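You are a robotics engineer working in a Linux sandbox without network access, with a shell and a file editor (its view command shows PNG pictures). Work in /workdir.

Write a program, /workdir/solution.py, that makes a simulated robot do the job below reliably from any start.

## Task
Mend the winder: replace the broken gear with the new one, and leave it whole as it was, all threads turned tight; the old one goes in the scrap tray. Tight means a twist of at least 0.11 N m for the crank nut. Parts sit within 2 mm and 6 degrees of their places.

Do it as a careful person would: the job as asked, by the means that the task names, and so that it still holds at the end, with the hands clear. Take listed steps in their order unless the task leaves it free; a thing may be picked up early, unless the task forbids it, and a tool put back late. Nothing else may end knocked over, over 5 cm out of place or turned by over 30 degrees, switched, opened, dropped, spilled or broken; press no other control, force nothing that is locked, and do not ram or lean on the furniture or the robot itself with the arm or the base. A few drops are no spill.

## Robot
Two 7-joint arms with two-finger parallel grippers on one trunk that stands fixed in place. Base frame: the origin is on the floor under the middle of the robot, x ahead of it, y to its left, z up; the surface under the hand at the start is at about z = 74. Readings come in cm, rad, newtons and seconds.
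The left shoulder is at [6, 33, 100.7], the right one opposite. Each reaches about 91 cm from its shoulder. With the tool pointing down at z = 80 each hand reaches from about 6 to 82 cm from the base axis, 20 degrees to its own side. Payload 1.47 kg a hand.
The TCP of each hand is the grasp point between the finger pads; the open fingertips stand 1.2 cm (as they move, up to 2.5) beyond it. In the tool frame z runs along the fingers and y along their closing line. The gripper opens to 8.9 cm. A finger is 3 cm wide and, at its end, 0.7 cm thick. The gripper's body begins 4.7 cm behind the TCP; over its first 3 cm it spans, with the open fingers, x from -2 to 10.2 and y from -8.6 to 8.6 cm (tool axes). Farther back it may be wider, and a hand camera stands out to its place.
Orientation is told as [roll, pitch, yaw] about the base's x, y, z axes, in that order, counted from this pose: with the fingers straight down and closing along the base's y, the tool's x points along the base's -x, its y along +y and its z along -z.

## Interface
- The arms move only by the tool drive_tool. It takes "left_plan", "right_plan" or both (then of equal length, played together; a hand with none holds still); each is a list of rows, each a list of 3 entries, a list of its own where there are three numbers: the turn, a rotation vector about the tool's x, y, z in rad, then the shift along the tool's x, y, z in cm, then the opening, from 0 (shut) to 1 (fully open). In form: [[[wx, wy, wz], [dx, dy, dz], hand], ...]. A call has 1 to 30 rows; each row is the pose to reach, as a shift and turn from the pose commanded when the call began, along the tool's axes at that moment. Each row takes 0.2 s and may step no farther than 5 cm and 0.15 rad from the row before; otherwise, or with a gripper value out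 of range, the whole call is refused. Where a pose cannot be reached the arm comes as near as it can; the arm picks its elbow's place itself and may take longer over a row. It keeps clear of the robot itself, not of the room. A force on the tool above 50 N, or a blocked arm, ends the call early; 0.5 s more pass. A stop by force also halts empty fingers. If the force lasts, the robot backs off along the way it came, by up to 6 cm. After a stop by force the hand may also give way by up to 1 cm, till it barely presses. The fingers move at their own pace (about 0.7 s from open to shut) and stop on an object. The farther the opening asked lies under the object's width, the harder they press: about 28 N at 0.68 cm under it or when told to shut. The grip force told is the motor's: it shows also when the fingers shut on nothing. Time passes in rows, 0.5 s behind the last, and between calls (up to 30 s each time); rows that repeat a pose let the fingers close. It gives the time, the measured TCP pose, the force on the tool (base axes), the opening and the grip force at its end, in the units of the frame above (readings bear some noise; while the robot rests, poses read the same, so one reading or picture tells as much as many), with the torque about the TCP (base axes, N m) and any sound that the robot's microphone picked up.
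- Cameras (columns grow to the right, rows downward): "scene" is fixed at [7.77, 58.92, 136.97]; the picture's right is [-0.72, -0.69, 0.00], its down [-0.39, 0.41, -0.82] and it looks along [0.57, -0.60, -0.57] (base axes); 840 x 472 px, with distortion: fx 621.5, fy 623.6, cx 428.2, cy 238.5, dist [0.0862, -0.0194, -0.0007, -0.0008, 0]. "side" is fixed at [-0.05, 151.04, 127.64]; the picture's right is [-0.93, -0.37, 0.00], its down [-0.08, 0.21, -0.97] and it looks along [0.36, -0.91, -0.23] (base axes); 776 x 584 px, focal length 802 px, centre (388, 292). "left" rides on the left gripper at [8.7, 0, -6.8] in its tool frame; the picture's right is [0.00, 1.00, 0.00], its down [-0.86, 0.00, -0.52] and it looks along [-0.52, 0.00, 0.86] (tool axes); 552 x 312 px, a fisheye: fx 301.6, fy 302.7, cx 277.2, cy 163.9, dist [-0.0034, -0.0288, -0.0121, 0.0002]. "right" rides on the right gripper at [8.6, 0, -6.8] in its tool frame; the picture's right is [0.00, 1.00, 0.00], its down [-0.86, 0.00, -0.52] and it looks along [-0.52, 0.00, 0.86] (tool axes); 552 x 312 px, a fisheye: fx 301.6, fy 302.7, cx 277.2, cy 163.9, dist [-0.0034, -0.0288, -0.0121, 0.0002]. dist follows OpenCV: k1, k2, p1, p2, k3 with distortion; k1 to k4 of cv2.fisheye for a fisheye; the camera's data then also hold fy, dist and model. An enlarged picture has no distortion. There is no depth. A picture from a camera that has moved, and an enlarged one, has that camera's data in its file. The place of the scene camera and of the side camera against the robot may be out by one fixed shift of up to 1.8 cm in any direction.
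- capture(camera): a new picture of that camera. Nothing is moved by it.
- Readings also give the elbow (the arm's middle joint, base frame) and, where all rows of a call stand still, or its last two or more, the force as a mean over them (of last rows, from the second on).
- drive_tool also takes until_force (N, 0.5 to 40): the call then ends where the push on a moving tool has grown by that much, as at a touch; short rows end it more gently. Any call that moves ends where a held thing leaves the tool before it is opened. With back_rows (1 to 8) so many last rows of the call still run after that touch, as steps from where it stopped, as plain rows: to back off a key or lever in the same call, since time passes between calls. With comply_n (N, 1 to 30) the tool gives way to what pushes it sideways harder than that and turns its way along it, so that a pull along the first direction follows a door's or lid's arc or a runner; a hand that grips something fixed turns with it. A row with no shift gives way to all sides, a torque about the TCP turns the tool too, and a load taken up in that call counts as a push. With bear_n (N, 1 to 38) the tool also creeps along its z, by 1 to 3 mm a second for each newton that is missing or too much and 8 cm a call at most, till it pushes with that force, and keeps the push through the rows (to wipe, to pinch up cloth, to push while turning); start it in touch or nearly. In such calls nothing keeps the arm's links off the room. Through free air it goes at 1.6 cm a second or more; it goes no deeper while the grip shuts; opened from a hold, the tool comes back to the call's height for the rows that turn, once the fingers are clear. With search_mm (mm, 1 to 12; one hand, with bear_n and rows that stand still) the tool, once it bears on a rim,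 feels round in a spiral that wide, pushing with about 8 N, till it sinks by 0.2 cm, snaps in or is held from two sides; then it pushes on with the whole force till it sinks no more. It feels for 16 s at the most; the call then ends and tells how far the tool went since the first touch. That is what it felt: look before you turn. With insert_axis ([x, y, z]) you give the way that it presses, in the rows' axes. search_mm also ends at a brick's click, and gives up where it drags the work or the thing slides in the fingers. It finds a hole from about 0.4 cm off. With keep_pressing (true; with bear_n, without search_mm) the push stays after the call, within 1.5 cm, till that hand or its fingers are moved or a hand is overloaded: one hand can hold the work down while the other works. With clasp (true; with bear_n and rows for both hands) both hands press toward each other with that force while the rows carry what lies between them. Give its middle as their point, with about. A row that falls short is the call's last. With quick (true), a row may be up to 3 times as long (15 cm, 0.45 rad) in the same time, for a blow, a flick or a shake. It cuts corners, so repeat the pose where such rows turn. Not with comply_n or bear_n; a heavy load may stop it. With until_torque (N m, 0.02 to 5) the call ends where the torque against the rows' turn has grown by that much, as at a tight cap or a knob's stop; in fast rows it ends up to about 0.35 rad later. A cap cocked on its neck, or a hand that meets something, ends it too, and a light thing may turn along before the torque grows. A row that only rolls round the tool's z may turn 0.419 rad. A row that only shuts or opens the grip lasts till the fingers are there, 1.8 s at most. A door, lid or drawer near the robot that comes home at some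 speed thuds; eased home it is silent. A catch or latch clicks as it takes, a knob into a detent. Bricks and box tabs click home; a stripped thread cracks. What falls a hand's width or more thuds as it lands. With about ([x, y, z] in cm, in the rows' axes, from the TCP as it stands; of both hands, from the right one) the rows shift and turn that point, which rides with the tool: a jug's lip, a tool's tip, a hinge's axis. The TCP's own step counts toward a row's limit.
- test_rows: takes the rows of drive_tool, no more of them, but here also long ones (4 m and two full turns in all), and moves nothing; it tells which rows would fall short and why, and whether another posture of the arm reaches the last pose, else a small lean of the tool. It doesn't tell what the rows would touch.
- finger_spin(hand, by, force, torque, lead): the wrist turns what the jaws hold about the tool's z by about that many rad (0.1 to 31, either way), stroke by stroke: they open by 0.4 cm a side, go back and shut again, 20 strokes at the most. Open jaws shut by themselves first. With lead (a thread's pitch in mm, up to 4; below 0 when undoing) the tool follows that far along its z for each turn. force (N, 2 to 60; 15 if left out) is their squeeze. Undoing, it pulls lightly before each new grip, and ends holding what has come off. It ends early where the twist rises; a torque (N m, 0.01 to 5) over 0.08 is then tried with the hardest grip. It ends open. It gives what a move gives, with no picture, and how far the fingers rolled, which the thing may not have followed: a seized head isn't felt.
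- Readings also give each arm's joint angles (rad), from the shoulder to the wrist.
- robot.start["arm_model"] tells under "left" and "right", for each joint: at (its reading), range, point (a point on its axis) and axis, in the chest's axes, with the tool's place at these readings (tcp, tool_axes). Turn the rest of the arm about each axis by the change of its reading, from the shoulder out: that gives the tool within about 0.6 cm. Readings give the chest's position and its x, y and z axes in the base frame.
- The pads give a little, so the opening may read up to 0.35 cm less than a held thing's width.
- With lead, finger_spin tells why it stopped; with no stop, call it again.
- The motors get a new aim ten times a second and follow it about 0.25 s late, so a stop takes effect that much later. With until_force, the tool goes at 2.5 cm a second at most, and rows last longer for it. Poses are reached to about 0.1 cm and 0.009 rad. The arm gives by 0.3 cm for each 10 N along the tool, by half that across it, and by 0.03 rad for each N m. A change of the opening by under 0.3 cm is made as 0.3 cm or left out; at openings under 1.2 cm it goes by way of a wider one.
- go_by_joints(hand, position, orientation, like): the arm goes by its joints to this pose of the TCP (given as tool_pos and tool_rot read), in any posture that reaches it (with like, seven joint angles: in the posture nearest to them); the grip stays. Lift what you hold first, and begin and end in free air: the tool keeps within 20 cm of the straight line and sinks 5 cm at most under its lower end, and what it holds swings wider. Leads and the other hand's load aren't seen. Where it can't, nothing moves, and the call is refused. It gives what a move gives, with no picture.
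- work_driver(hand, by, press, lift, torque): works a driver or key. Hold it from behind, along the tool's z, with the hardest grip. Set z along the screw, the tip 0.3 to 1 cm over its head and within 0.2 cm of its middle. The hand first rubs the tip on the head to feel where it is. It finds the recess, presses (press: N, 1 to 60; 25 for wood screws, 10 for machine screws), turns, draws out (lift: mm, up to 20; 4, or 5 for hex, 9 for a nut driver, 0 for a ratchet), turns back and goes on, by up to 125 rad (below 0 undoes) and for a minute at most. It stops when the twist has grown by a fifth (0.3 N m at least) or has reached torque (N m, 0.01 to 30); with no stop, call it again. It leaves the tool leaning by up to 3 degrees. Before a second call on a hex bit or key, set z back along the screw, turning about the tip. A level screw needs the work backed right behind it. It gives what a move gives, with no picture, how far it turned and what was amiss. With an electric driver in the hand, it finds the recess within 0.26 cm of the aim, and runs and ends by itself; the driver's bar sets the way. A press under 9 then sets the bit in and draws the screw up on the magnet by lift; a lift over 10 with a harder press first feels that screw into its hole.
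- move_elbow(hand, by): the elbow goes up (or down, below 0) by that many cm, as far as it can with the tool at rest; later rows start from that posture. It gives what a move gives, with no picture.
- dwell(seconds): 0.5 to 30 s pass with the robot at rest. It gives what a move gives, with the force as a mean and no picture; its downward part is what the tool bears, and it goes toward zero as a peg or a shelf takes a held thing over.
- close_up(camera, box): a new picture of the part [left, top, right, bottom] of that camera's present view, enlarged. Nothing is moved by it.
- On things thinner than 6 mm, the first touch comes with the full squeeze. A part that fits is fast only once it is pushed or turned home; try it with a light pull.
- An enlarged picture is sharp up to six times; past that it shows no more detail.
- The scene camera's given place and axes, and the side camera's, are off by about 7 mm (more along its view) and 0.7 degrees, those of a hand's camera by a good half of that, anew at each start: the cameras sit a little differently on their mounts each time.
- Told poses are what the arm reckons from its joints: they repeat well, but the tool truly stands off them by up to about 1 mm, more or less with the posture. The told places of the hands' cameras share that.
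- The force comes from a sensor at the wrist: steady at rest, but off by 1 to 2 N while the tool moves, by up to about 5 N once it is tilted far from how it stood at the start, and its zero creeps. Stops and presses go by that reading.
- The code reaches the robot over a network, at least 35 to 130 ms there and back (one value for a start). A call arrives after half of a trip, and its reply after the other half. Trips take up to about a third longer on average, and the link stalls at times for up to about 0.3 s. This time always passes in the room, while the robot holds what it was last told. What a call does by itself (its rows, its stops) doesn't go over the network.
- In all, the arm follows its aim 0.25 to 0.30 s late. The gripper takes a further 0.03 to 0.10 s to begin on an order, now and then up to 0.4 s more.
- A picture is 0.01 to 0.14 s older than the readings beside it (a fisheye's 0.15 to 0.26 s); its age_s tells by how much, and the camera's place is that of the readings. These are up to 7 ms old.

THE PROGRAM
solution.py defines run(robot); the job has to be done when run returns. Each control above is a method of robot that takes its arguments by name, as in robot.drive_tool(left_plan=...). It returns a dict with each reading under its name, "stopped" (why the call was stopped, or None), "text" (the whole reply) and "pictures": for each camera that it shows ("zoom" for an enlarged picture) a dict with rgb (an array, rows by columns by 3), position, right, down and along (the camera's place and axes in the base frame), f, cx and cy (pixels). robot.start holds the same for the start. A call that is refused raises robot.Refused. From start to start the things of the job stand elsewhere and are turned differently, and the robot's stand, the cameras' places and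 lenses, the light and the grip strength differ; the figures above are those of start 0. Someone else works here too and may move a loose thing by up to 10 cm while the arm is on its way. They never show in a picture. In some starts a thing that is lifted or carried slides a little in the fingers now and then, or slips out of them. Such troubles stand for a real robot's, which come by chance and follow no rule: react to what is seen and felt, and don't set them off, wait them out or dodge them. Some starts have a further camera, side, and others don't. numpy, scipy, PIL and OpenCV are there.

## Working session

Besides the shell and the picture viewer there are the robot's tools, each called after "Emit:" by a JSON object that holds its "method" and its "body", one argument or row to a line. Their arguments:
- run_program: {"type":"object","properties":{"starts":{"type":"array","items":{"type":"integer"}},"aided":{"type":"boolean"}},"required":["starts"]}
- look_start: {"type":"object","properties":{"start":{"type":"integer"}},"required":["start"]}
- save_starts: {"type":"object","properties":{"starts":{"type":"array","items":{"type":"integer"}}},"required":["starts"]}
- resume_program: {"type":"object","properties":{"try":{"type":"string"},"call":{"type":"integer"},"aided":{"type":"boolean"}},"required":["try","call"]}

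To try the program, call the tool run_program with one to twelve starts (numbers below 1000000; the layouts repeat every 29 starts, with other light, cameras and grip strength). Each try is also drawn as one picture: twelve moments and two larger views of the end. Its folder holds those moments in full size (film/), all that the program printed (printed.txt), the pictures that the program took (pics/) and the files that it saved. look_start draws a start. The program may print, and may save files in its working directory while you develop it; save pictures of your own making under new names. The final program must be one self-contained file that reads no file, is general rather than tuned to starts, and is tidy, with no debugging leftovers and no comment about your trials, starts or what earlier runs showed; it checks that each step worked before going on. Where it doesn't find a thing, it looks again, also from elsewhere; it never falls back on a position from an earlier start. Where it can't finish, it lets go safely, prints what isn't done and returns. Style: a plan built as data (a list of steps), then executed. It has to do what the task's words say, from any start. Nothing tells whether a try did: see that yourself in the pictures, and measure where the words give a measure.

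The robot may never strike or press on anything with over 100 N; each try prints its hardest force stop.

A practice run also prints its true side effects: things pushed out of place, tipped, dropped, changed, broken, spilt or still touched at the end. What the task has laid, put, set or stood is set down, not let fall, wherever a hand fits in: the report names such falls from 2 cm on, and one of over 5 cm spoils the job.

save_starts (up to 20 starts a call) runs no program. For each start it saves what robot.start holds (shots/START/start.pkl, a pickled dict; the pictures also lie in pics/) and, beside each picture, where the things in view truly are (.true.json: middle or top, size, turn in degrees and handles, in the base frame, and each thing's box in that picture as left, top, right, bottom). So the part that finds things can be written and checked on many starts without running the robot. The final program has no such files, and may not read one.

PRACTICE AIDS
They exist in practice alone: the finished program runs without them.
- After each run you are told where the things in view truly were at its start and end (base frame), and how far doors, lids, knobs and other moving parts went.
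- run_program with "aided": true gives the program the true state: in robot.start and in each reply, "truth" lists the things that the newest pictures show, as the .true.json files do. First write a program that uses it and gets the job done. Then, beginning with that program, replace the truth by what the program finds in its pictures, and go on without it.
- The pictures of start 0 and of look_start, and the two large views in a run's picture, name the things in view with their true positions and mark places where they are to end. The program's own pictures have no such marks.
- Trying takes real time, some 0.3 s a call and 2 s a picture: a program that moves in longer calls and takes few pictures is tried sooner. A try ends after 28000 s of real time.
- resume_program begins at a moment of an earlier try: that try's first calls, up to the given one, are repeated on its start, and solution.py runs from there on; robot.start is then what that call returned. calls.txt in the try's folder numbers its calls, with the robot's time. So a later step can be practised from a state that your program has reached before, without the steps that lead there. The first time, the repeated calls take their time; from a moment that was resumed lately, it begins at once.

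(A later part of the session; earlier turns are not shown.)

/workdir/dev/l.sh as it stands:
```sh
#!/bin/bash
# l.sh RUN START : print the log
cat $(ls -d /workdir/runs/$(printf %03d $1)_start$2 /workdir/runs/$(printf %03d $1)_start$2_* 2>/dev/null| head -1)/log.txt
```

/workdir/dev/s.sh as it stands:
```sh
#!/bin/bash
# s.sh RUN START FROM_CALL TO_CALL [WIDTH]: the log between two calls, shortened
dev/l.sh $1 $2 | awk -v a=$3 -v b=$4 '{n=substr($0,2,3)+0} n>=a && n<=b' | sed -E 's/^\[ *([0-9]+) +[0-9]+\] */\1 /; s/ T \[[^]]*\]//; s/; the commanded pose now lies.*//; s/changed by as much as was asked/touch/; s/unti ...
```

```bash
cd /workdir; dev/s.sh 40 146 239 256 260 | grep -v "fit in s" | sed -E 's/, .insert_axis[^]]*\]//' | cut -c1-200; echo ...; dev/s.sh 40 146 257 350 | grep -E "sight|= |stand_up|lay|choose" | grep -v "fit in" | cut -c1-130
```

```text
239 fit winder v[54, 55] (False,) score 0.64 n2155 flat [63.31 14.97 74.76] y-94.2 t0.2 1.4s
239 fit nut v[54, 55] (False,) score 0.69 n606 free [63.29 14.98 80.07] y-94.0 t0.9 0.5s
239 = nut [63.29 14.98 80.07] y-94.0 t0.9 seat [ 0.01 -0.04  0.02]
239 carry_out  cone
239 review cone
239 = cone [41.77 19.33 73.99] y-93.6 t0.0 seat [22.85 -4.53  0.  ]
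239 choose_grasp cone 
239 approach left cone 
240 . l 1  -> [65.02, 15.93, 94.26] [0.003, 0.0, 1.965] F [-0.3, -0.1, -0.4] o 5.96 J [0.0, 0.5, 0.3, 1.4, -0.2, 1.2, -0.8]  
241 . l 10  -> [41.76, 19.3, 86.34] [-0.005, 0.003, 2.031] F [0.0, 0.1, -0.6] o 5.96 J [-0.0, -0.1, 0.4, 2.5, 0.1, 0.8, -0.8]  
242 fit cone v[56] (False,) score 0.76 n320 flat [41.76 19.34 73.99] y-93.6 t0.0 0.3s
243 . l 1  -> [41.73, 19.31, 85.32] [-0.004, 0.003, 2.03] F [0.2, -0.1, -0.5] o 5.96 J [-0.0, -0.1, 0.4, 2.5, 0.1, 0.7, -0.8]  
244 . l 10 {'uf': 5} -> [41.74, 19.32, 81.86] [-0.002, -0.005, 2.032] F [-0.2, 0.0, -0.5] o 5.96 J [-0.0, -0.0, 0.4, 2.5, 0.0, 0.6, -0.7]  
245 . l 1  -> [41.74, 19.32, 81.86] [-0.002, -0.005, 2.04] F [0.0, 0.3, -0.5] o 3.6 J [-0.0, -0.0, 0.4, 2.5, 0.0, 0.6, -0.7]  
245 lift left cone
246 . l 3 {'uf': 9} -> [41.73, 19.25, 82.84] [-0.002, -0.005, 2.04] F [0.2, 0.1, -0.8] o 3.6 J [-0.0, -0.0, 0.4, 2.5, 0.0, 0.6, -0.7]  
246 insert left
246 line_up left
247 . l 17  -> [64.35, 24.42, 90.16] [-0.007, 0.011, 2.027] F [-3.5, 0.0, 19.4] o 3.16 J [-0.1, 0.5, 0.3, 1.6, -0.1, 1.1, -0.9]  
247 TROUBLE the left arm fell short
247 recover cone
247 lift left cone
248 . l 1 {'uf': 9} -> [64.34, 24.44, 90.16] [-0.007, 0.011, 2.027] F [-2.5, -0.2, 16.4] o 3.16 J [-0.1, 0.5, 0.3, 1.6, -0.1, 1.1, -0.9]  
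248 park left
248 lay left 
249 . l 16  -> [54.71, 22.53, 86.7] [0.005, 0.0, 2.026] F [0.1, 0.2, -0.3] o 2.76 J [-0.1, 0.2, 0.3, 2.1, -0.1, 0.9, -0.8] row 8: the held thing left the tool; the commanded pose is now the measured o
249 TROUBLE the cone slipped out of the left hand
250 . l 1  -> [54.69, 22.58, 86.67] [0.007, 0.0, 2.028] F [0.0, 0.2, -0.2] o 6.04 J [-0.1, 0.2, 0.3, 2.1, -0.1, 0.9, -0.8]  
251 . l 6  -> [54.66, 22.51, 92.69] [0.005, 0.0, 2.028] F [-0.4, -0.1, -0.5] o 6.04 J [-0.1, 0.1, 0.3, 2.0, -0.0, 1.0, -0.9]  
251 review cone
251 locate cone
251 hunt cone
252 . l 2  -> [54.67, 22.52, 92.65] [0.007, 0.0, 2.028] F [-0.3, 0.0, -0.7] o 6.04 J [-0.1, 0.1, 0.3, 2.0, -0.0, 1.0, -0.9]  
253 . l go_by  {'position': [54.67, 22.52, 92.65], 'orientation': [0.007, 0.0, 2.028], 'like': [0, 0.3, 0, 1.995, 0, 1.018, -0.869]} -> [54.67, 22.52, 92.66] [0.007, 0.0, 2.026] F [-0.4, 0.5, -0.3] o 
254 . l 5  -> [57.15, 17.31, 93.23] [-0.002, 0.0, 2.026] F [0.0, 0.0, -0.8] o 6.04 J [0.1, 0.2, 0.2, 1.8, -0.1, 1.1, -0.8]  
255 . l 1  -> [57.15, 17.3, 93.23] [-0.002, 0.0, 2.026] F [0.0, -0.1, -0.6] o 8.84 J [0.1, 0.2, 0.2, 1.8, -0.1, 1.1, -0.8]  
256 sight cone v[57] [54.68 22.52 76.  ] 6s 0.45 [68.53 17.21 83.60] y-94.9 t105.9 next 0.33/t4 0.28/t99 0.28/t3 0.20/t4 0.18/t3
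256 examine cone
...
260 sight cone v[58, 59] [64.1  17.34 83.11] 10s 0.32 [70.67 18.02 79.41] y-94.9 t72.6 next 0.32/t93 0.29/t73 0.24/t73
262 sight cone v[60] [54.68 22.52 76.  ] 6s 0.30 [70.33 19.15 81.10] y-94.2 t86.9 next 0.28/t93 0.28/t92 0.27/t93 0.27/t44 0.26
264 sight cone v[61] [49.74 19.31 76.  ] 5s 0.45 [51.57 26.90 77.51] y-87.4 t57.0 next 0.37/t57 0.38/t83 0.36/t77 0.35/t86 0.34
268 sight cone v[62, 63] [47.83 26.91 79.57] 6s 0.28 [50.91 21.75 77.43] y-89.9 t63.7 next 0.17/t89
270 sight cone v[64] [67.73 19.15 76.  ] 6s 0.42 [59.83 27.00 83.68] y83.6 t110.8 next 0.41/t95 0.40/t92 0.42/t96 0.31/t90 0.30
274 sight cone v[65, 66] [64.09 26.87 82.75] 11s 0.26 [72.18 24.95 80.96] y-101.0 t71.5 next 0.24/t103 0.22/t55 0.22/t74 0.22/t74
278 sight cone v[67, 68] [65.61 21.52 82.48] 9s 0.31 [70.02 17.99 77.34] y-96.1 t69.8 next 0.28/t81 0.27/t81 0.27/t81 0.26/t89 0.2
280 sight cone v[69] [49.89 37.31 76.  ] 5s 0.39 [50.68 30.63 77.96] y-92.1 t70.1 next 0.32/t103 0.30/t103 0.28/t98 0.25/t67 0.
284 sight cone v[70, 71] [46.37 30.64 78.81] 5s 0.27 [50.66 24.79 77.29] y-89.8 t65.6 next 0.26/t66
286 sight cone v[72] [67.89 37.15 76.  ] 6s 0.44 [74.80 44.42 76.96] y-91.9 t67.8 next 0.32/t36 0.28/t62 0.28/t44 0.27/t78 0.27
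290 sight cone v[73, 74] [70.58 44.44 78.03] 10s 0.33 [68.87 38.34 78.59] y89.9 t79.3 next 0.30/t79 0.28/t79 0.24/t111 0.21/t111
292 sight cone v[75] [49.58  1.31 76.  ] 6s 0.47 [45.02 -3.35 80.34] y99.4 t81.0 next 0.45/t81 0.35/t81 0.29/t77 0.27/t48 0.26
296 sight cone v[76, 77] [49.55 -3.07 80.62] 10s 0.20 [45.12 -3.61 81.59] y98.8 t81.7 next 0.18/t86 0.16/t83 0.12/t83
298 sight cone v[78] [31.74 19.47 76.  ] 3s 0.24 [26.07 7.21 77.48] y154.5 t59.6 next 0.22/t89 0.14/t47 0.14/t86 0.13/t68 0.12
302 sight cone v[79] [67.58  1.15 76.  ] 6s 0.41 [68.49 10.08 79.35] y95.0 t58.5 next 0.35/t45 0.31/t82 0.31/t59 0.30/t58 0.29
307 sight cone v[80, 81] [72.31 10.13 81.28] 10s 0.35 [69.58 12.33 79.37] y93.5 t65.1 next 0.25/t62
309 sight cone v[82] [31.89 37.47 76.  ] 3s 0.23 [39.43 39.47 75.82] y157.2 t41.9 next 0.22/t29 0.16/t62 0.20/t29 0.16/t60 0.16
313 sight cone v[83] [31.58  1.47 76.  ] 3s 0.25 [41.23 -3.02 80.02] y-174.8 t74.4 next 0.22/t87 0.21/t103 0.20/t103 0.20/t31 0.
317 sight cone v[84] [50.05 55.31 76.  ] 3s 0.40 [44.09 41.30 77.76] y135.9 t76.6 next 0.35/t59 0.34/t78 0.33/t87 0.32/t88 0.30
321 sight cone v[85, 86] [46.99 44.29 78.18] 5s 0.78 [46.38 42.52 77.92] y-45.7 t106.0 next 0.28/t36
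321 = cone [46.38 42.52 77.92] y-45.7 t106.0 seat [25.19 -0.53  1.85]
321 = cone [46.38 42.52 77.92] y-45.7 t106.0 seat [25.19 -0.53  1.85]
321 stand_up cone
328 lay left 
330 = cone [61.74 37.09 80.21] y-66.6 t106.1 seat [12.75  1.73  1.85]
335 = cone [61.90 37.18 78.62] y-66.5 t106.2 seat [12.82  0.14  1.85]
338 sight cone v[89] [58.01 35.91 76.  ] 5s 0.87 [61.93 37.31 78.66] y-61.6 t105.3 next 0.41/t30 0.44/t78 0.41/t72 0.34/t29 0.32
342 sight cone v[90, 91] [58.03 35.98 78.18] 11s 0.78 [61.94 37.28 78.68] y-61.8 t105.8 next 0.40/t73 0.40/t73 0.39/t73 0.23/t27 0
342 = cone [61.94 37.28 78.68] y-61.8 t105.8 seat [12.92  0.21  1.85]
342 = cone [61.94 37.28 78.68] y-61.8 t105.8 seat [12.92  0.21  1.85]
342 stand_up cone
350 lay left 
```

```bash
cd /workdir; ls; wc -l src/*; cat dev/build.sh; cat dev/ed.py
```

```text
bak
dev
pics
runs
shots
solution.py
src
start0
  197 src/a_geometry.py
  177 src/b_parts.py
  254 src/c_vision.py
  274 src/d_hand.py
  187 src/e_bench.py
  715 src/f_job.py
 1804 total
#!/bin/bash
cd /workdir
cat src/[a-z]_*.py > /tmp/final.py
if [ "$1" = final ]; then cp /tmp/final.py solution.py; else cat /tmp/final.py dev/debug.py $1 > solution.py; fi
python -c "import ast;ast.parse(open('solution.py').read())"; wc -l /tmp/final.py
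def ed(f,*pairs):
    p='/workdir/'+f; s=open(p).read()
    for a,b in zip(pairs[::2],pairs[1::2]):
        assert s.count(a)==1,(s.count(a),a)
        s=s.replace(a,b)
    open(p,'w').write(s)
```

```bash
cd /workdir; cat src/d_hand.py src/e_bench.py
```

```text
# ------------------------------------------------------------------ the hands

DOWN = pose_of(np.diag([-1.0, 1.0, -1.0]))
WIDEST = 8.88
LONGEST = 63.0


class Failure(Exception):
    """The job cannot be finished."""


class Trouble(Exception):
    """Something went wrong that a new look and another attempt may mend."""


class OutOfReach(Trouble):
    """An arm fell short of a pose."""


def yaw_and_lean(tool):
    upright = tool @ DOWN
    yaw = yaw_of(upright)
    return yaw, rotation_vector(rotation(-UP * yaw) @ upright[:3, :3])


def leaning(pitch):
    """The tool pointing down, but pitched about its closing line; above 0 that lifts its camera."""
    return DOWN @ pose_of(rotation([0, pitch, 0]))


def backed(tool, length):
    return tool @ placed(z=-length)


def between(start, end, step, turn_step=0.12):
    """Poses from just after start to end, in even steps."""
    turn = rotation_vector(start[:3, :3].T @ end[:3, :3])
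    count = max(1, math.ceil(distance(start, end) / step), math.ceil(np.linalg.norm(turn) / turn_step))
    return [pose_of(start[:3, :3] @ rotation(turn * share), start[:3, 3] + (end - start)[:3, 3] * share)
            for share in np.arange(1, count + 1) / count]


class Hand:
    """One arm: its readings, the pose last commanded (aim), its camera, and what it holds."""

    def __init__(self, robot, name):
        self.robot, self.name, self.readings = robot, name, robot.start
        self.aim, self.width = self.pose, WIDEST
        self.held, self.grasp, self.held_width = None, None, 0.0
        arm, picture = robot.start["arm_model"][name], robot.start["pictures"][name]
        self.shoulder = np.array(robot.start["chest position"]) + arm["point"][0]
        self.wrist_sign = -np.sign(np.dot(arm["axis"][6], np.array(arm["tool_axes"])[:, 2]))
        axes = Rotation.from_matrix(np.column_stack([picture["right"], picture["down"], picture["along"]]))
        self.camera = inverse(self.pose) @ pose_of(axes.as_matrix(), picture["position"])
        self.mount, self.calibrated = np.eye(4), False
        self.missed, self.stalled = [], False
        self.first_view = self.view_of(picture)

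    @property
    def pose(self):
        axes = Rotation.from_euler("xyz", self.readings[self.name + "_tool_rot"]).as_matrix()
        return pose_of(axes, self.readings[self.name + "_tool_pos"]) @ DOWN

    @property
    def opening(self):
        return self.readings[self.name + "_opening"]

    @property
    def force(self):
        return np.array(self.readings[self.name + "_ft_force"])

    @property
    def joints(self):
        return self.readings[self.name + "_joint angles"]

    @property
    def cramped(self):
        swing, lift, roll = self.joints[:3]
        return self.stalled or abs(swing) + abs(roll) > 2.4 or (lift < -0.25 and abs(roll) > 0.3)

    def azimuth(self, tool):
        x, y, _ = apply(tool, (0, 0, -27)) - self.shoulder
        return math.atan2(y, x)

    def wrist(self, tool):
        """How far the last joint stands from its lower stop at that pose; a full turn brings the upper."""
        return (yaw_and_lean(tool)[0] - self.azimuth(tool)) % TURN

    def yaw_to(self, tool):
        """The turn about the vertical that brings the tool there without crossing the last joint's stop."""
        told = math.pi + self.wrist_sign * self.joints[6]
        now = told + wrapped(self.wrist(self.aim) - told)
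        return self.wrist(tool) - now + self.azimuth(tool) - self.azimuth(self.aim)

    def stretch(self, tool):
        """How far the wrist stands from the shoulder at that pose."""
        flange = apply(tool, (0, 0, -24.7)) - self.shoulder
        along = flange @ tool[:3, 2]
        return math.hypot(along, math.sqrt(flange @ flange - along ** 2) - 7.6)

    def drawn_in(self, tool):
        """That pose, moved level towards the shoulder if the arm is too short for it."""
        inwards = unit((self.shoulder - tool[:3, 3]) * (1, 1, 0))
        return placed(*inwards * 1.1 * max(0, self.stretch(tool) - LONGEST)) @ tool

    def reaches(self, tool):
        return (26 < self.stretch(tool) < LONGEST and 0.5 < self.wrist(tool) < TURN - 0.5
                and all(np.linalg.norm(twist(tool, pose) * (1, 1, 1, 20, 20, 20)) > 3.5 for pose in self.missed))

    def hull(self, opening=None):
        """Points of the hand and of what it holds, in the tool's frame."""
        opening = round(self.opening, 1) if opening is None else opening
        clouds = [palm_shape(opening).cloud, finger_shape(opening).cloud]
        return np.vstack(clouds + ([apply(self.grasp, self.held.shape.cloud)] if self.held else []))

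    def use(self, control, **arguments):
        """Calls one of the robot's controls, and sees from its reply whether the held part is still there."""
        try:
            reply = self.readings = control(**arguments)
        except self.robot.Refused as refusal:
            raise Trouble(f"the {self.name} arm refused a move ({refusal})") from refusal
        if self.held:
            self.held.move_to(self.pose @ self.grasp)
            if self.opening < self.held_width - 0.45 or "left the tool" in (reply["stopped"] or ""):
                part, self.held, self.aim = self.held, None, self.pose
                part.found = part.sure = False
                raise Trouble(f"the {part.name} slipped out of the {self.name} hand")
        return reply

    def play(self, poses, **options):
        steps = [inverse(self.aim) @ pose for pose in poses]
        rows = [[rotation_vector(step[:3, :3]).tolist(), step[:3, 3].tolist(), self.width / WIDEST] for step in steps]
        return self.use(self.robot.drive_tool, **{self.name + "_plan": rows}, **options)

    def feel_in(self):
        """Bears down lightly and feels round till what it holds sinks onto its guide."""
        self.play([self.aim], bear_n=5, search_mm=2, insert_axis=(-self.aim[2, :3]).tolist())
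        self.aim = self.pose

    def drive(self, poses, **options):
        """Plays up to 30 poses; False if a touch ended it early."""
        start, reply = self.aim, self.play(poses, **options)
        end, pose = poses[-1], self.pose
        if reply["stopped"] and "row's line" in reply["stopped"]:
            way = unit((end - start)[:3, 3])
            line = min([start, *poses], key=lambda row: distance(row, pose))
            self.aim = pose_of(line[:3, :3], line[:3, 3] + way * (way @ (pose - line)[:3, 3]))
        elif reply["stopped"]:
            self.aim = pose
            raise Trouble(f"the {self.name} arm was stopped: {reply['stopped']}")
        elif distance(pose, end) > (0.25 if "out of reach" in reply["text"] else 1):
            self.aim, self.stalled = pose, True
            self.missed.append(end)
            raise OutOfReach(f"the {self.name} arm fell short")
        elif np.linalg.norm(self.force) < 1.8:
            self.aim = pose_of(rotation(0.3 * rotation_vector(pose[:3, :3] @ end[:3, :3].T)) @ end[:3, :3],
                               0.7 * end[:3, 3] + 0.3 * pose[:3, 3])
        else:
            self.aim = end
        return not reply["stopped"]

    def follow(self, poses, **options):
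        while poses:
            turned = np.cumsum([np.linalg.norm(rotation_vector(a[:3, :3].T @ b[:3, :3]))
                                for a, b in zip([self.aim, *poses], poses[:30])])
            count = int(np.sum(turned < 2.6))
            if not self.drive(poses[:count], **options):
                return False
            poses = poses[count:]
        return True

    def glide(self, goal, step=1.5, **options):
        return self.follow(between(self.aim, goal, step), **options)

    def open_to(self, width):
        if abs(width - self.width) > 0.01 or abs(width - self.opening) > 0.3:
            self.width = width
            self.drive([self.aim])

    def hold(self, part, grasp):
        """Notes that the part now lies in the fingers, at grasp in the tool's frame."""
        self.held, self.grasp, self.held_width = part, grasp, self.opening
        part.move_to(self.pose @ grasp)

    def let_go(self, width):
        self.held = None
        self.open_to(width)

    def repose(self):
        """Keeps the tool's pose, but takes the posture in which the shoulder swings freely ahead, if it can."""
        self.stalled = False
        with contextlib.suppress(Trouble):
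            self.use(self.robot.go_by_joints, hand=self.name, position=self.readings[self.name + "_tool_pos"],
                     orientation=self.readings[self.name + "_tool_rot"],
                     like=[0, 0.3, 0, self.joints[3], 0, *self.joints[5:]])
            self.aim = self.pose

    def spin(self, **options):
        reply = self.use(self.robot.finger_spin, hand=self.name, **options)
        self.aim, self.width = self.pose, self.opening
        return reply["stopped"] or "", reply["fingers rolled"]

    def view_of(self, picture):
        return View(picture, self.pose @ self.camera, self.mount, Body(finger_shape(self.opening), self.pose))

    def picture(self, points=None):
        """A new picture, enlarged on the given points."""
        if points is None:
            reply = self.robot.capture(camera=self.name)
        else:
            lens = self.first_view
            pixels = lens.project(apply(lens.told @ inverse(self.pose @ self.camera), points))
            limits = np.array(lens.rgb.shape[1::-1])
            low, high = np.clip(pixels.min(axis=0) - 12, 0, limits), np.clip(pixels.max(axis=0) + 12, 0, limits)
            size = np.minimum(np.clip((high - low).max(), 120, 420), limits)
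            corner = np.clip((low + high - size) / 2, 0, limits - size)
            reply = self.robot.close_up(camera=self.name, box=[int(v) for v in (*corner, *(corner + size))])
        return self.view_of(reply["pictures"][self.name if points is None else "zoom"])


# ------------------------------------------------------------------ the room

class Terrain:
    """The height of everything known on the table; behind the board it rises, as the leaflet does."""

    CELL = 0.4
    GRID = np.dstack(np.meshgrid(np.arange(0, 120, CELL), np.arange(-90, 90, CELL)))

    def __init__(self, board, bodies):
        behind = (self.GRID - board.pose[:2, 3]) @ board.pose[:2, 1] - 16.5
        ramp = board.pose[2, 3] + np.clip(1.9 * behind, 0, 30)
        tops = np.zeros(ramp.shape, np.float32)
        solids = [apply(body.pose, corners) for body in [board, *bodies] for corners, _ in body.shape.solids]
        for corners in sorted(solids, key=lambda corners: corners[:, 2].max()):
            cv2.fillConvexPoly(tops, cv2.convexHull(self.cells(corners)), float(corners[:, 2].max()))
        self.heights = {0: np.maximum(tops, ramp).astype(np.float32)}

    def cells(self, points):
        cells = np.round((points[..., :2] - self.GRID[0, 0]) / self.CELL)
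        return np.clip(cells, 0, np.array(self.GRID.shape[1::-1]) - 1).astype(np.int32)

    def height(self, points, margin=0.0):
        """The greatest height within margin of each point; with a margin below 0, the least."""
        reach = round(margin / self.CELL)
        if reach not in self.heights:
            disc = cv2.getStructuringElement(cv2.MORPH_ELLIPSE, (2 * abs(reach) + 1,) * 2)
            self.heights[reach] = (cv2.dilate if reach > 0 else cv2.erode)(self.heights[0], disc)
        cells = self.cells(np.asarray(points))
        return self.heights[reach][cells[..., 1], cells[..., 0]]

    def clearance(self, points, margin=1.2):
        return float(np.min(points[:, 2] - self.height(points, margin)))

    def above(self, tool, hull, gap=0.9, least=0.0):
        """The tool's pose raised till the hull clears everything by gap."""
        return raised(tool, max(least, gap - self.clearance(apply(tool, hull))))

    def route(self, hand, goal):
        """Poses from the hand's aim to goal that pass over everything, and no higher than they must."""
        start, hull, step = hand.aim, hand.hull(), 2.2 if hand.held else 3.5
        (yaw, lean), (_, goal_lean), turn = yaw_and_lean(start), yaw_and_lean(goal), hand.yaw_to(goal)
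        count = math.ceil(max(1, distance(start, goal) / step, (abs(turn) + np.linalg.norm(goal_lean - lean)) / 0.12))
        line = [pose_of(rotation(UP * (yaw + turn * share)) @ rotation(lean + (goal_lean - lean) * share),
                        start[:3, 3] + (goal - start)[:3, 3] * share) @ DOWN for share in np.linspace(0, 1, count + 1)]
        line = [hand.drawn_in(pose) for pose in line]
        needed = [self.above(pose, hull, gap=0.8)[2, 3] for pose in line]
        poses = [start]
        for i, pose in enumerate(line):
            height = min(max(needed[:i + 2]), max(needed[max(i - 1, 0):]))
            if i or height > start[2, 3] + 0.1:
                poses += between(poses[-1], raised(pose, height - pose[2, 3]), step + 0.3, 0.125)
        return poses[1:] + between(poses[-1], goal, step)


# ------------------------------------------------------------------ the things on the table

TABLE = 74.0
BLURRED_GEAR = blurred_gear_shape()
RESTING = (0.5, 0.5, 0.01, 0.001, 0.001, 0.2)
LEVEL = (0.5, 0.5, 0.5, 0.001, 0.001, 0.2)
LOOSE = (0.5, 0.5, 0.3, 0.1, 0.1, 0.2)
TUMBLED = (1.0, 1.0, 1.0, 0.3, 0.3, 0.3)
SHIFTED_IN_HAND = (0.1, 0.03, 0.1, 0.002, 0.002, 0.01)
TIPPED_IN_HAND = (0.1, 0.03, 0.1, 0.01, 0.05, 0.01)

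# Where the fingertips go on an upright part, in how many equal ways, and how wide it is there.
Grip = collections.namedtuple("Grip", "x height yaw ways width")
# A place to take a part in any attitude, across its axis or endwise.
Pinch = collections.namedtuple("Pinch", "x height endwise width")
# The tool's pose in a part's frame before and after the fingers close, the part's width there, how awkward it is.
Grasp = collections.namedtuple("Grasp", "arrival pose width drawback")


class Part(Body):
    """A thing of the job. It looks the same after a turn by period (0 if round). On the winder its
    foot lies at seat, and it is free of its guides once the foot is above entry. After a fall it may
    be tilted as far as tumble says. The fingers open to spread before they take it."""

    def __init__(self, name, shape, period, hue="any", teeth=0, seat=(0, 0, 0), entry=0.0, tumble=(0, 1),
                 spread=0.0, grip=None, pinches=()):
        super().__init__(shape)
        self.name, self.period, self.hue, self.teeth = name, period, hue, teeth
        self.seat, self.entry = placed(*seat), entry
        self.attitudes = list(attitudes(*tumble, period < TURN))
        self.spread, self.grip, self.pinches = spread, grip, pinches
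        self.found = self.sure = False

    @property
    def toppled(self):
        return bool(self.pinches) and tilt_of(self.pose) > 0.9

    def attempt(self, pose, sigma, axes=None):
        """A copy to be fitted from pose; a round part keeps its turn about its own axis."""
        return self.trial(pose, sigma if self.period else (*sigma[:5], 1e-4), pose[:3, :3] if axes is None else axes)

    def grasps(self):
        """The grasps by its grip, straight and pitched about the closing line."""
        grip = self.grip
        for pitch, way in itertools.product((0, 0.2, -0.2, 0.35, -0.35, 0.5, -0.5), range(grip.ways)):
            tips = placed(grip.x, 0, grip.height + 1.1 * math.tan(abs(pitch)), grip.yaw + way * TURN / grip.ways)
            pose = backed(tips @ leaning(pitch), tip_length(grip.width))
            yield Grasp(pose, pose, grip.width, abs(pitch))

    def pinch_grasps(self, skew=0.0):
        """The grasps that close level on its pinches as it lies, and swing it round by skew as they do."""
        (x, y, z), hand = self.pose[:3, 2], (finger_shape(self.spread), palm_shape(self.spread))
        standing = abs(z) > 0.95
        for pinch in (pinch for pinch in self.pinches if not pinch.endwise or abs(z) < 0.35):
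            middle = apply(self.pose, (pinch.x, 0, pinch.height))
            yaws = math.atan2(y, x) + pinch.endwise * TURN / 4 + np.arange(0, TURN, TURN / (24 if standing else 2))
            pitches = (-0.5, 0, 0.5) if standing else np.arange(-0.5, 1.0, 0.2)
            for yaw, pitch, aside, depth in itertools.product(yaws, pitches, (0, 0.6, -0.6, 1, -1), (1.0, 0.6, 0.3)):
                tool = leaning(pitch) @ placed(aside, 0, depth - tip_length(pinch.width))
                arrival, pose = (inverse(self.pose) @ placed(*middle, yaw + turn) @ tool for turn in (skew, 0))
                if not any(Body(shape, arrival).holds(self.shape.cloud, 0.1).any() for shape in hand):
                    yield Grasp(arrival, pose, pinch.width, 2 + pitch ** 2 + 2 * aside ** 2 - 1.5 * depth)


class Bench:
    """What is known of the board and the things on it. The parts on the winder ride on its base."""

    def __init__(self):
        gear = dict(period=TURN / 4, teeth=32, seat=(0, 0, 1.85), entry=6.5, tumble=(0.9, 0.22),
                    spread=3.2, grip=Grip(0, 2.15, 0, 4, 1.41))
        self.parts = {part.name: part for part in [
            Part("winder", base_shape(), TURN),
            Part("scrap tray", tray_shape(), TURN / 2),
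            Part("idler", idler_shape(), TURN / 16, seat=(IDLER_X, 0, 1.85)),
            Part("pinion", pinion_shape(), TURN / 4, teeth=12, seat=(PINION_X, 0, 1.85)),
            Part("broken gear", gear_shape(), hue="yellow", **gear),
            Part("new gear", gear_shape(), hue="pale", **gear),
            Part("guard", guard_shape(), TURN, "pale", seat=(0, 0, 3.05), entry=6.5, tumble=(0.66, 0.22),
                 spread=2.8, grip=Grip(-4.79, 0.65, TURN / 4, 2, 1.01)),
            Part("crank", crank_shape(), TURN, "red", seat=(0, 0, 3.78), entry=6.5, tumble=(math.pi, 0.52),
                 spread=3.4, grip=Grip(3.1, 0.25, 0, 2, 1.76),
                 pinches=[Pinch(3.9, 2.9, False, 1.5), Pinch(1.0, 0.6, True, 1.1)]),
            Part("nut", nut_shape(), 0, "yellow", seat=(0, 0, 5.35), entry=6.5, tumble=(math.pi, 0.39),
                 spread=3.4, grip=Grip(0, 0.28, 0, 12, 2.04),
                 pinches=[Pinch(0, 0.8, False, 2.04), Pinch(0, 0.7, True, 1.4)]),
            Part("cone", cone_shape(), 0, "pale", seat=(PINION_X, 0, 3.78), entry=5.2, tumble=(1.85, 0.26),
                 spread=6.0, grip=Grip(0, 5.45, 0, 12, 3.59), pinches=[Pinch(0, 5.6, False, 3.75)])]}
        self.board = Body(board_shape(), placed(60, 0, TABLE, -TURN / 4), (2, 2, 0.02, 0.001, 0.001, 0.2))
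        self.base, self.tray = self.parts["winder"], self.parts["scrap tray"]
        for part in self.parts.values():
            if part.seat[2, 3] and part.name != "new gear":
                part.move_to(part.seat)
                self.mount(part)
                part.found = part.sure = True

    def mount(self, part):
        self.unmount(part)
        self.base.riders.append(part)

    def unmount(self, part):
        self.base.riders = [rider for rider in self.base.riders if rider is not part]

    def others(self, *parts):
        """The found things but these, each standing for itself alone."""
        left_out = [member for part in parts if part for member in part.members()]
        return [Body(part.shape, part.pose) for part in self.parts.values() if part.found and part not in left_out]

    def terrain(self, *without):
        return Terrain(self.board, self.others(*without))

    def from_board(self, points):
        """How far the points lie from the board's middle, along it and away from the robot."""
        return np.moveaxis((points[..., :2] - self.board.pose[:2, 3]) @ self.board.pose[:2, :2], -1, 0)

    def on_board(self, points, margin=0.0):
        x, y = np.abs(self.from_board(points))
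        return (x < 33 - margin) & (y < 12 - margin)

    def on_table(self, points):
        """Which points lie over the stretch of table about the board, in front of the leaflet."""
        x, y = self.from_board(points)
        return (np.abs(x) < 50) & (y > -36) & (y < 17)

    def in_tray(self, part):
        x, y, _ = apply(inverse(self.tray.pose), part.pose[:3, 3])
        return self.tray.found and part is not self.tray and max(abs(x), abs(y)) < 5.5

    def resting(self, part, pose):
        """That pose laid flat on the tray, the board or the table, whichever lies under its middle."""
        flat = part.trial(levelled(pose))
        middle = flat.middle()
        level = self.board.pose[2, 3] + 0.8 * self.on_board(middle)
        if part is not self.tray and self.in_tray(flat):
            level = self.tray.pose[2, 3] + 0.4
        return placed(*pose[:2, 3], level, yaw_of(pose))

    def has_room(self, part, pose):
        """Whether the part could be about at that pose without lying in the table or in another thing."""
        cores = apply(pose, part.shape.cores)
        inside = sum(other.holds(cores) for other in self.others(part)) > 0
        return np.mean(inside) < 0.25 and cores[:, 2].min() > self.board.pose[2, 3] - 1.5 and self.on_table(pose[:3, 3])

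    def seats(self, part):
        """The poses in which the part sits on the winder, its first one first."""
        seat = self.base.pose @ part.seat
        wheel = {"new gear": "idler", "crank": "new gear", "cone": "pinion"}.get(part.name)
        if wheel:
            turn = yaw_of(inverse(self.base.pose) @ self.parts[wheel].pose)
            turn, period = (-turn / 2, TURN / 32) if wheel == "idler" else (turn, TURN / 4)
            seat = seat @ placed(yaw=wrapped(turn - yaw_of(part.seat), period))
        ways = {"new gear": 4, "cone": 4, "nut": 12}.get(part.name, 1)
        return [seat @ placed(yaw=way * TURN / ways) for way in range(ways)]

    def off_seat(self, part):
        """How far the part lies from its seat: sideways, upwards, and by its tilt."""
        relative = inverse(self.base.pose @ part.seat) @ part.pose
        return math.hypot(*relative[:2, 3]), relative[2, 3], tilt_of(relative)

    def is_seated(self, part):
        shifts = apply(inverse(self.base.pose @ part.seat) @ part.pose, part.shape.cloud) - part.shape.cloud
        return self.off_seat(part)[0] < 0.4 and np.abs(shifts[:, 2]).max() < 0.55

    def spots(self, part):
        """Free places to lay the part down, first those that are near and not behind anything tall."""
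        guard, table = self.parts["guard"], self.board.pose[2, 3]
        kept_free = itertools.islice(self.spots(guard), 1) if part is not guard and guard in self.base.riders else []
        terrain = Terrain(self.board, self.others(part) + [Body(guard.shape, pose) for pose in kept_free])
        outline = Body(part.shape).corners()
        middle = placed(*-(outline.min(axis=0) + outline.max(axis=0))[:2] / 2)
        yaws = [yaw_of(part.pose)] + [yaw_of(self.board.pose) + k * TURN / 4 for k in range(4) if part.period == TURN]
        tall = [other for other in self.parts.values() if other.found and other is not part
                and other not in self.base.members() and "cone" in (part.name, other.name)]
        home, options = part.trial(self.base.pose @ part.seat).middle(), []
        for place in apply(self.board.pose, [(x, y, 0) for x in range(-32, 33, 2) for y in range(-22, 11, 2)]):
            if all(np.linalg.norm((other.middle() - place)[:2]) > 15 for other in tall):
                hurdle = terrain.height(np.linspace(home, place, 20), np.ptp(outline[:, 1]) / 2 + 1).max() - table
                away = np.linalg.norm((place - self.base.middle())[:2])
                cost = away + 12 * (not self.on_board(place)) + 3 * max(hurdle, 8)
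                options += [(cost + 2 * abs(wrapped(yaw - yaws[0])), placed(*place, yaw) @ middle) for yaw in yaws]
        for _, pose in sorted(options, key=lambda option: option[0]):
            points = apply(pose, part.shape.cloud)
            lift = 0.8 * self.on_board(points, -2.0 if part is guard else 0.5).all()
            if (terrain.height(points, 1.2).max() < table + lift + 0.1
                    and terrain.height(points, 2.8).max() < table + 0.9 and self.from_board(points)[1].min() > -27):
                yield raised(pose, lift)
```

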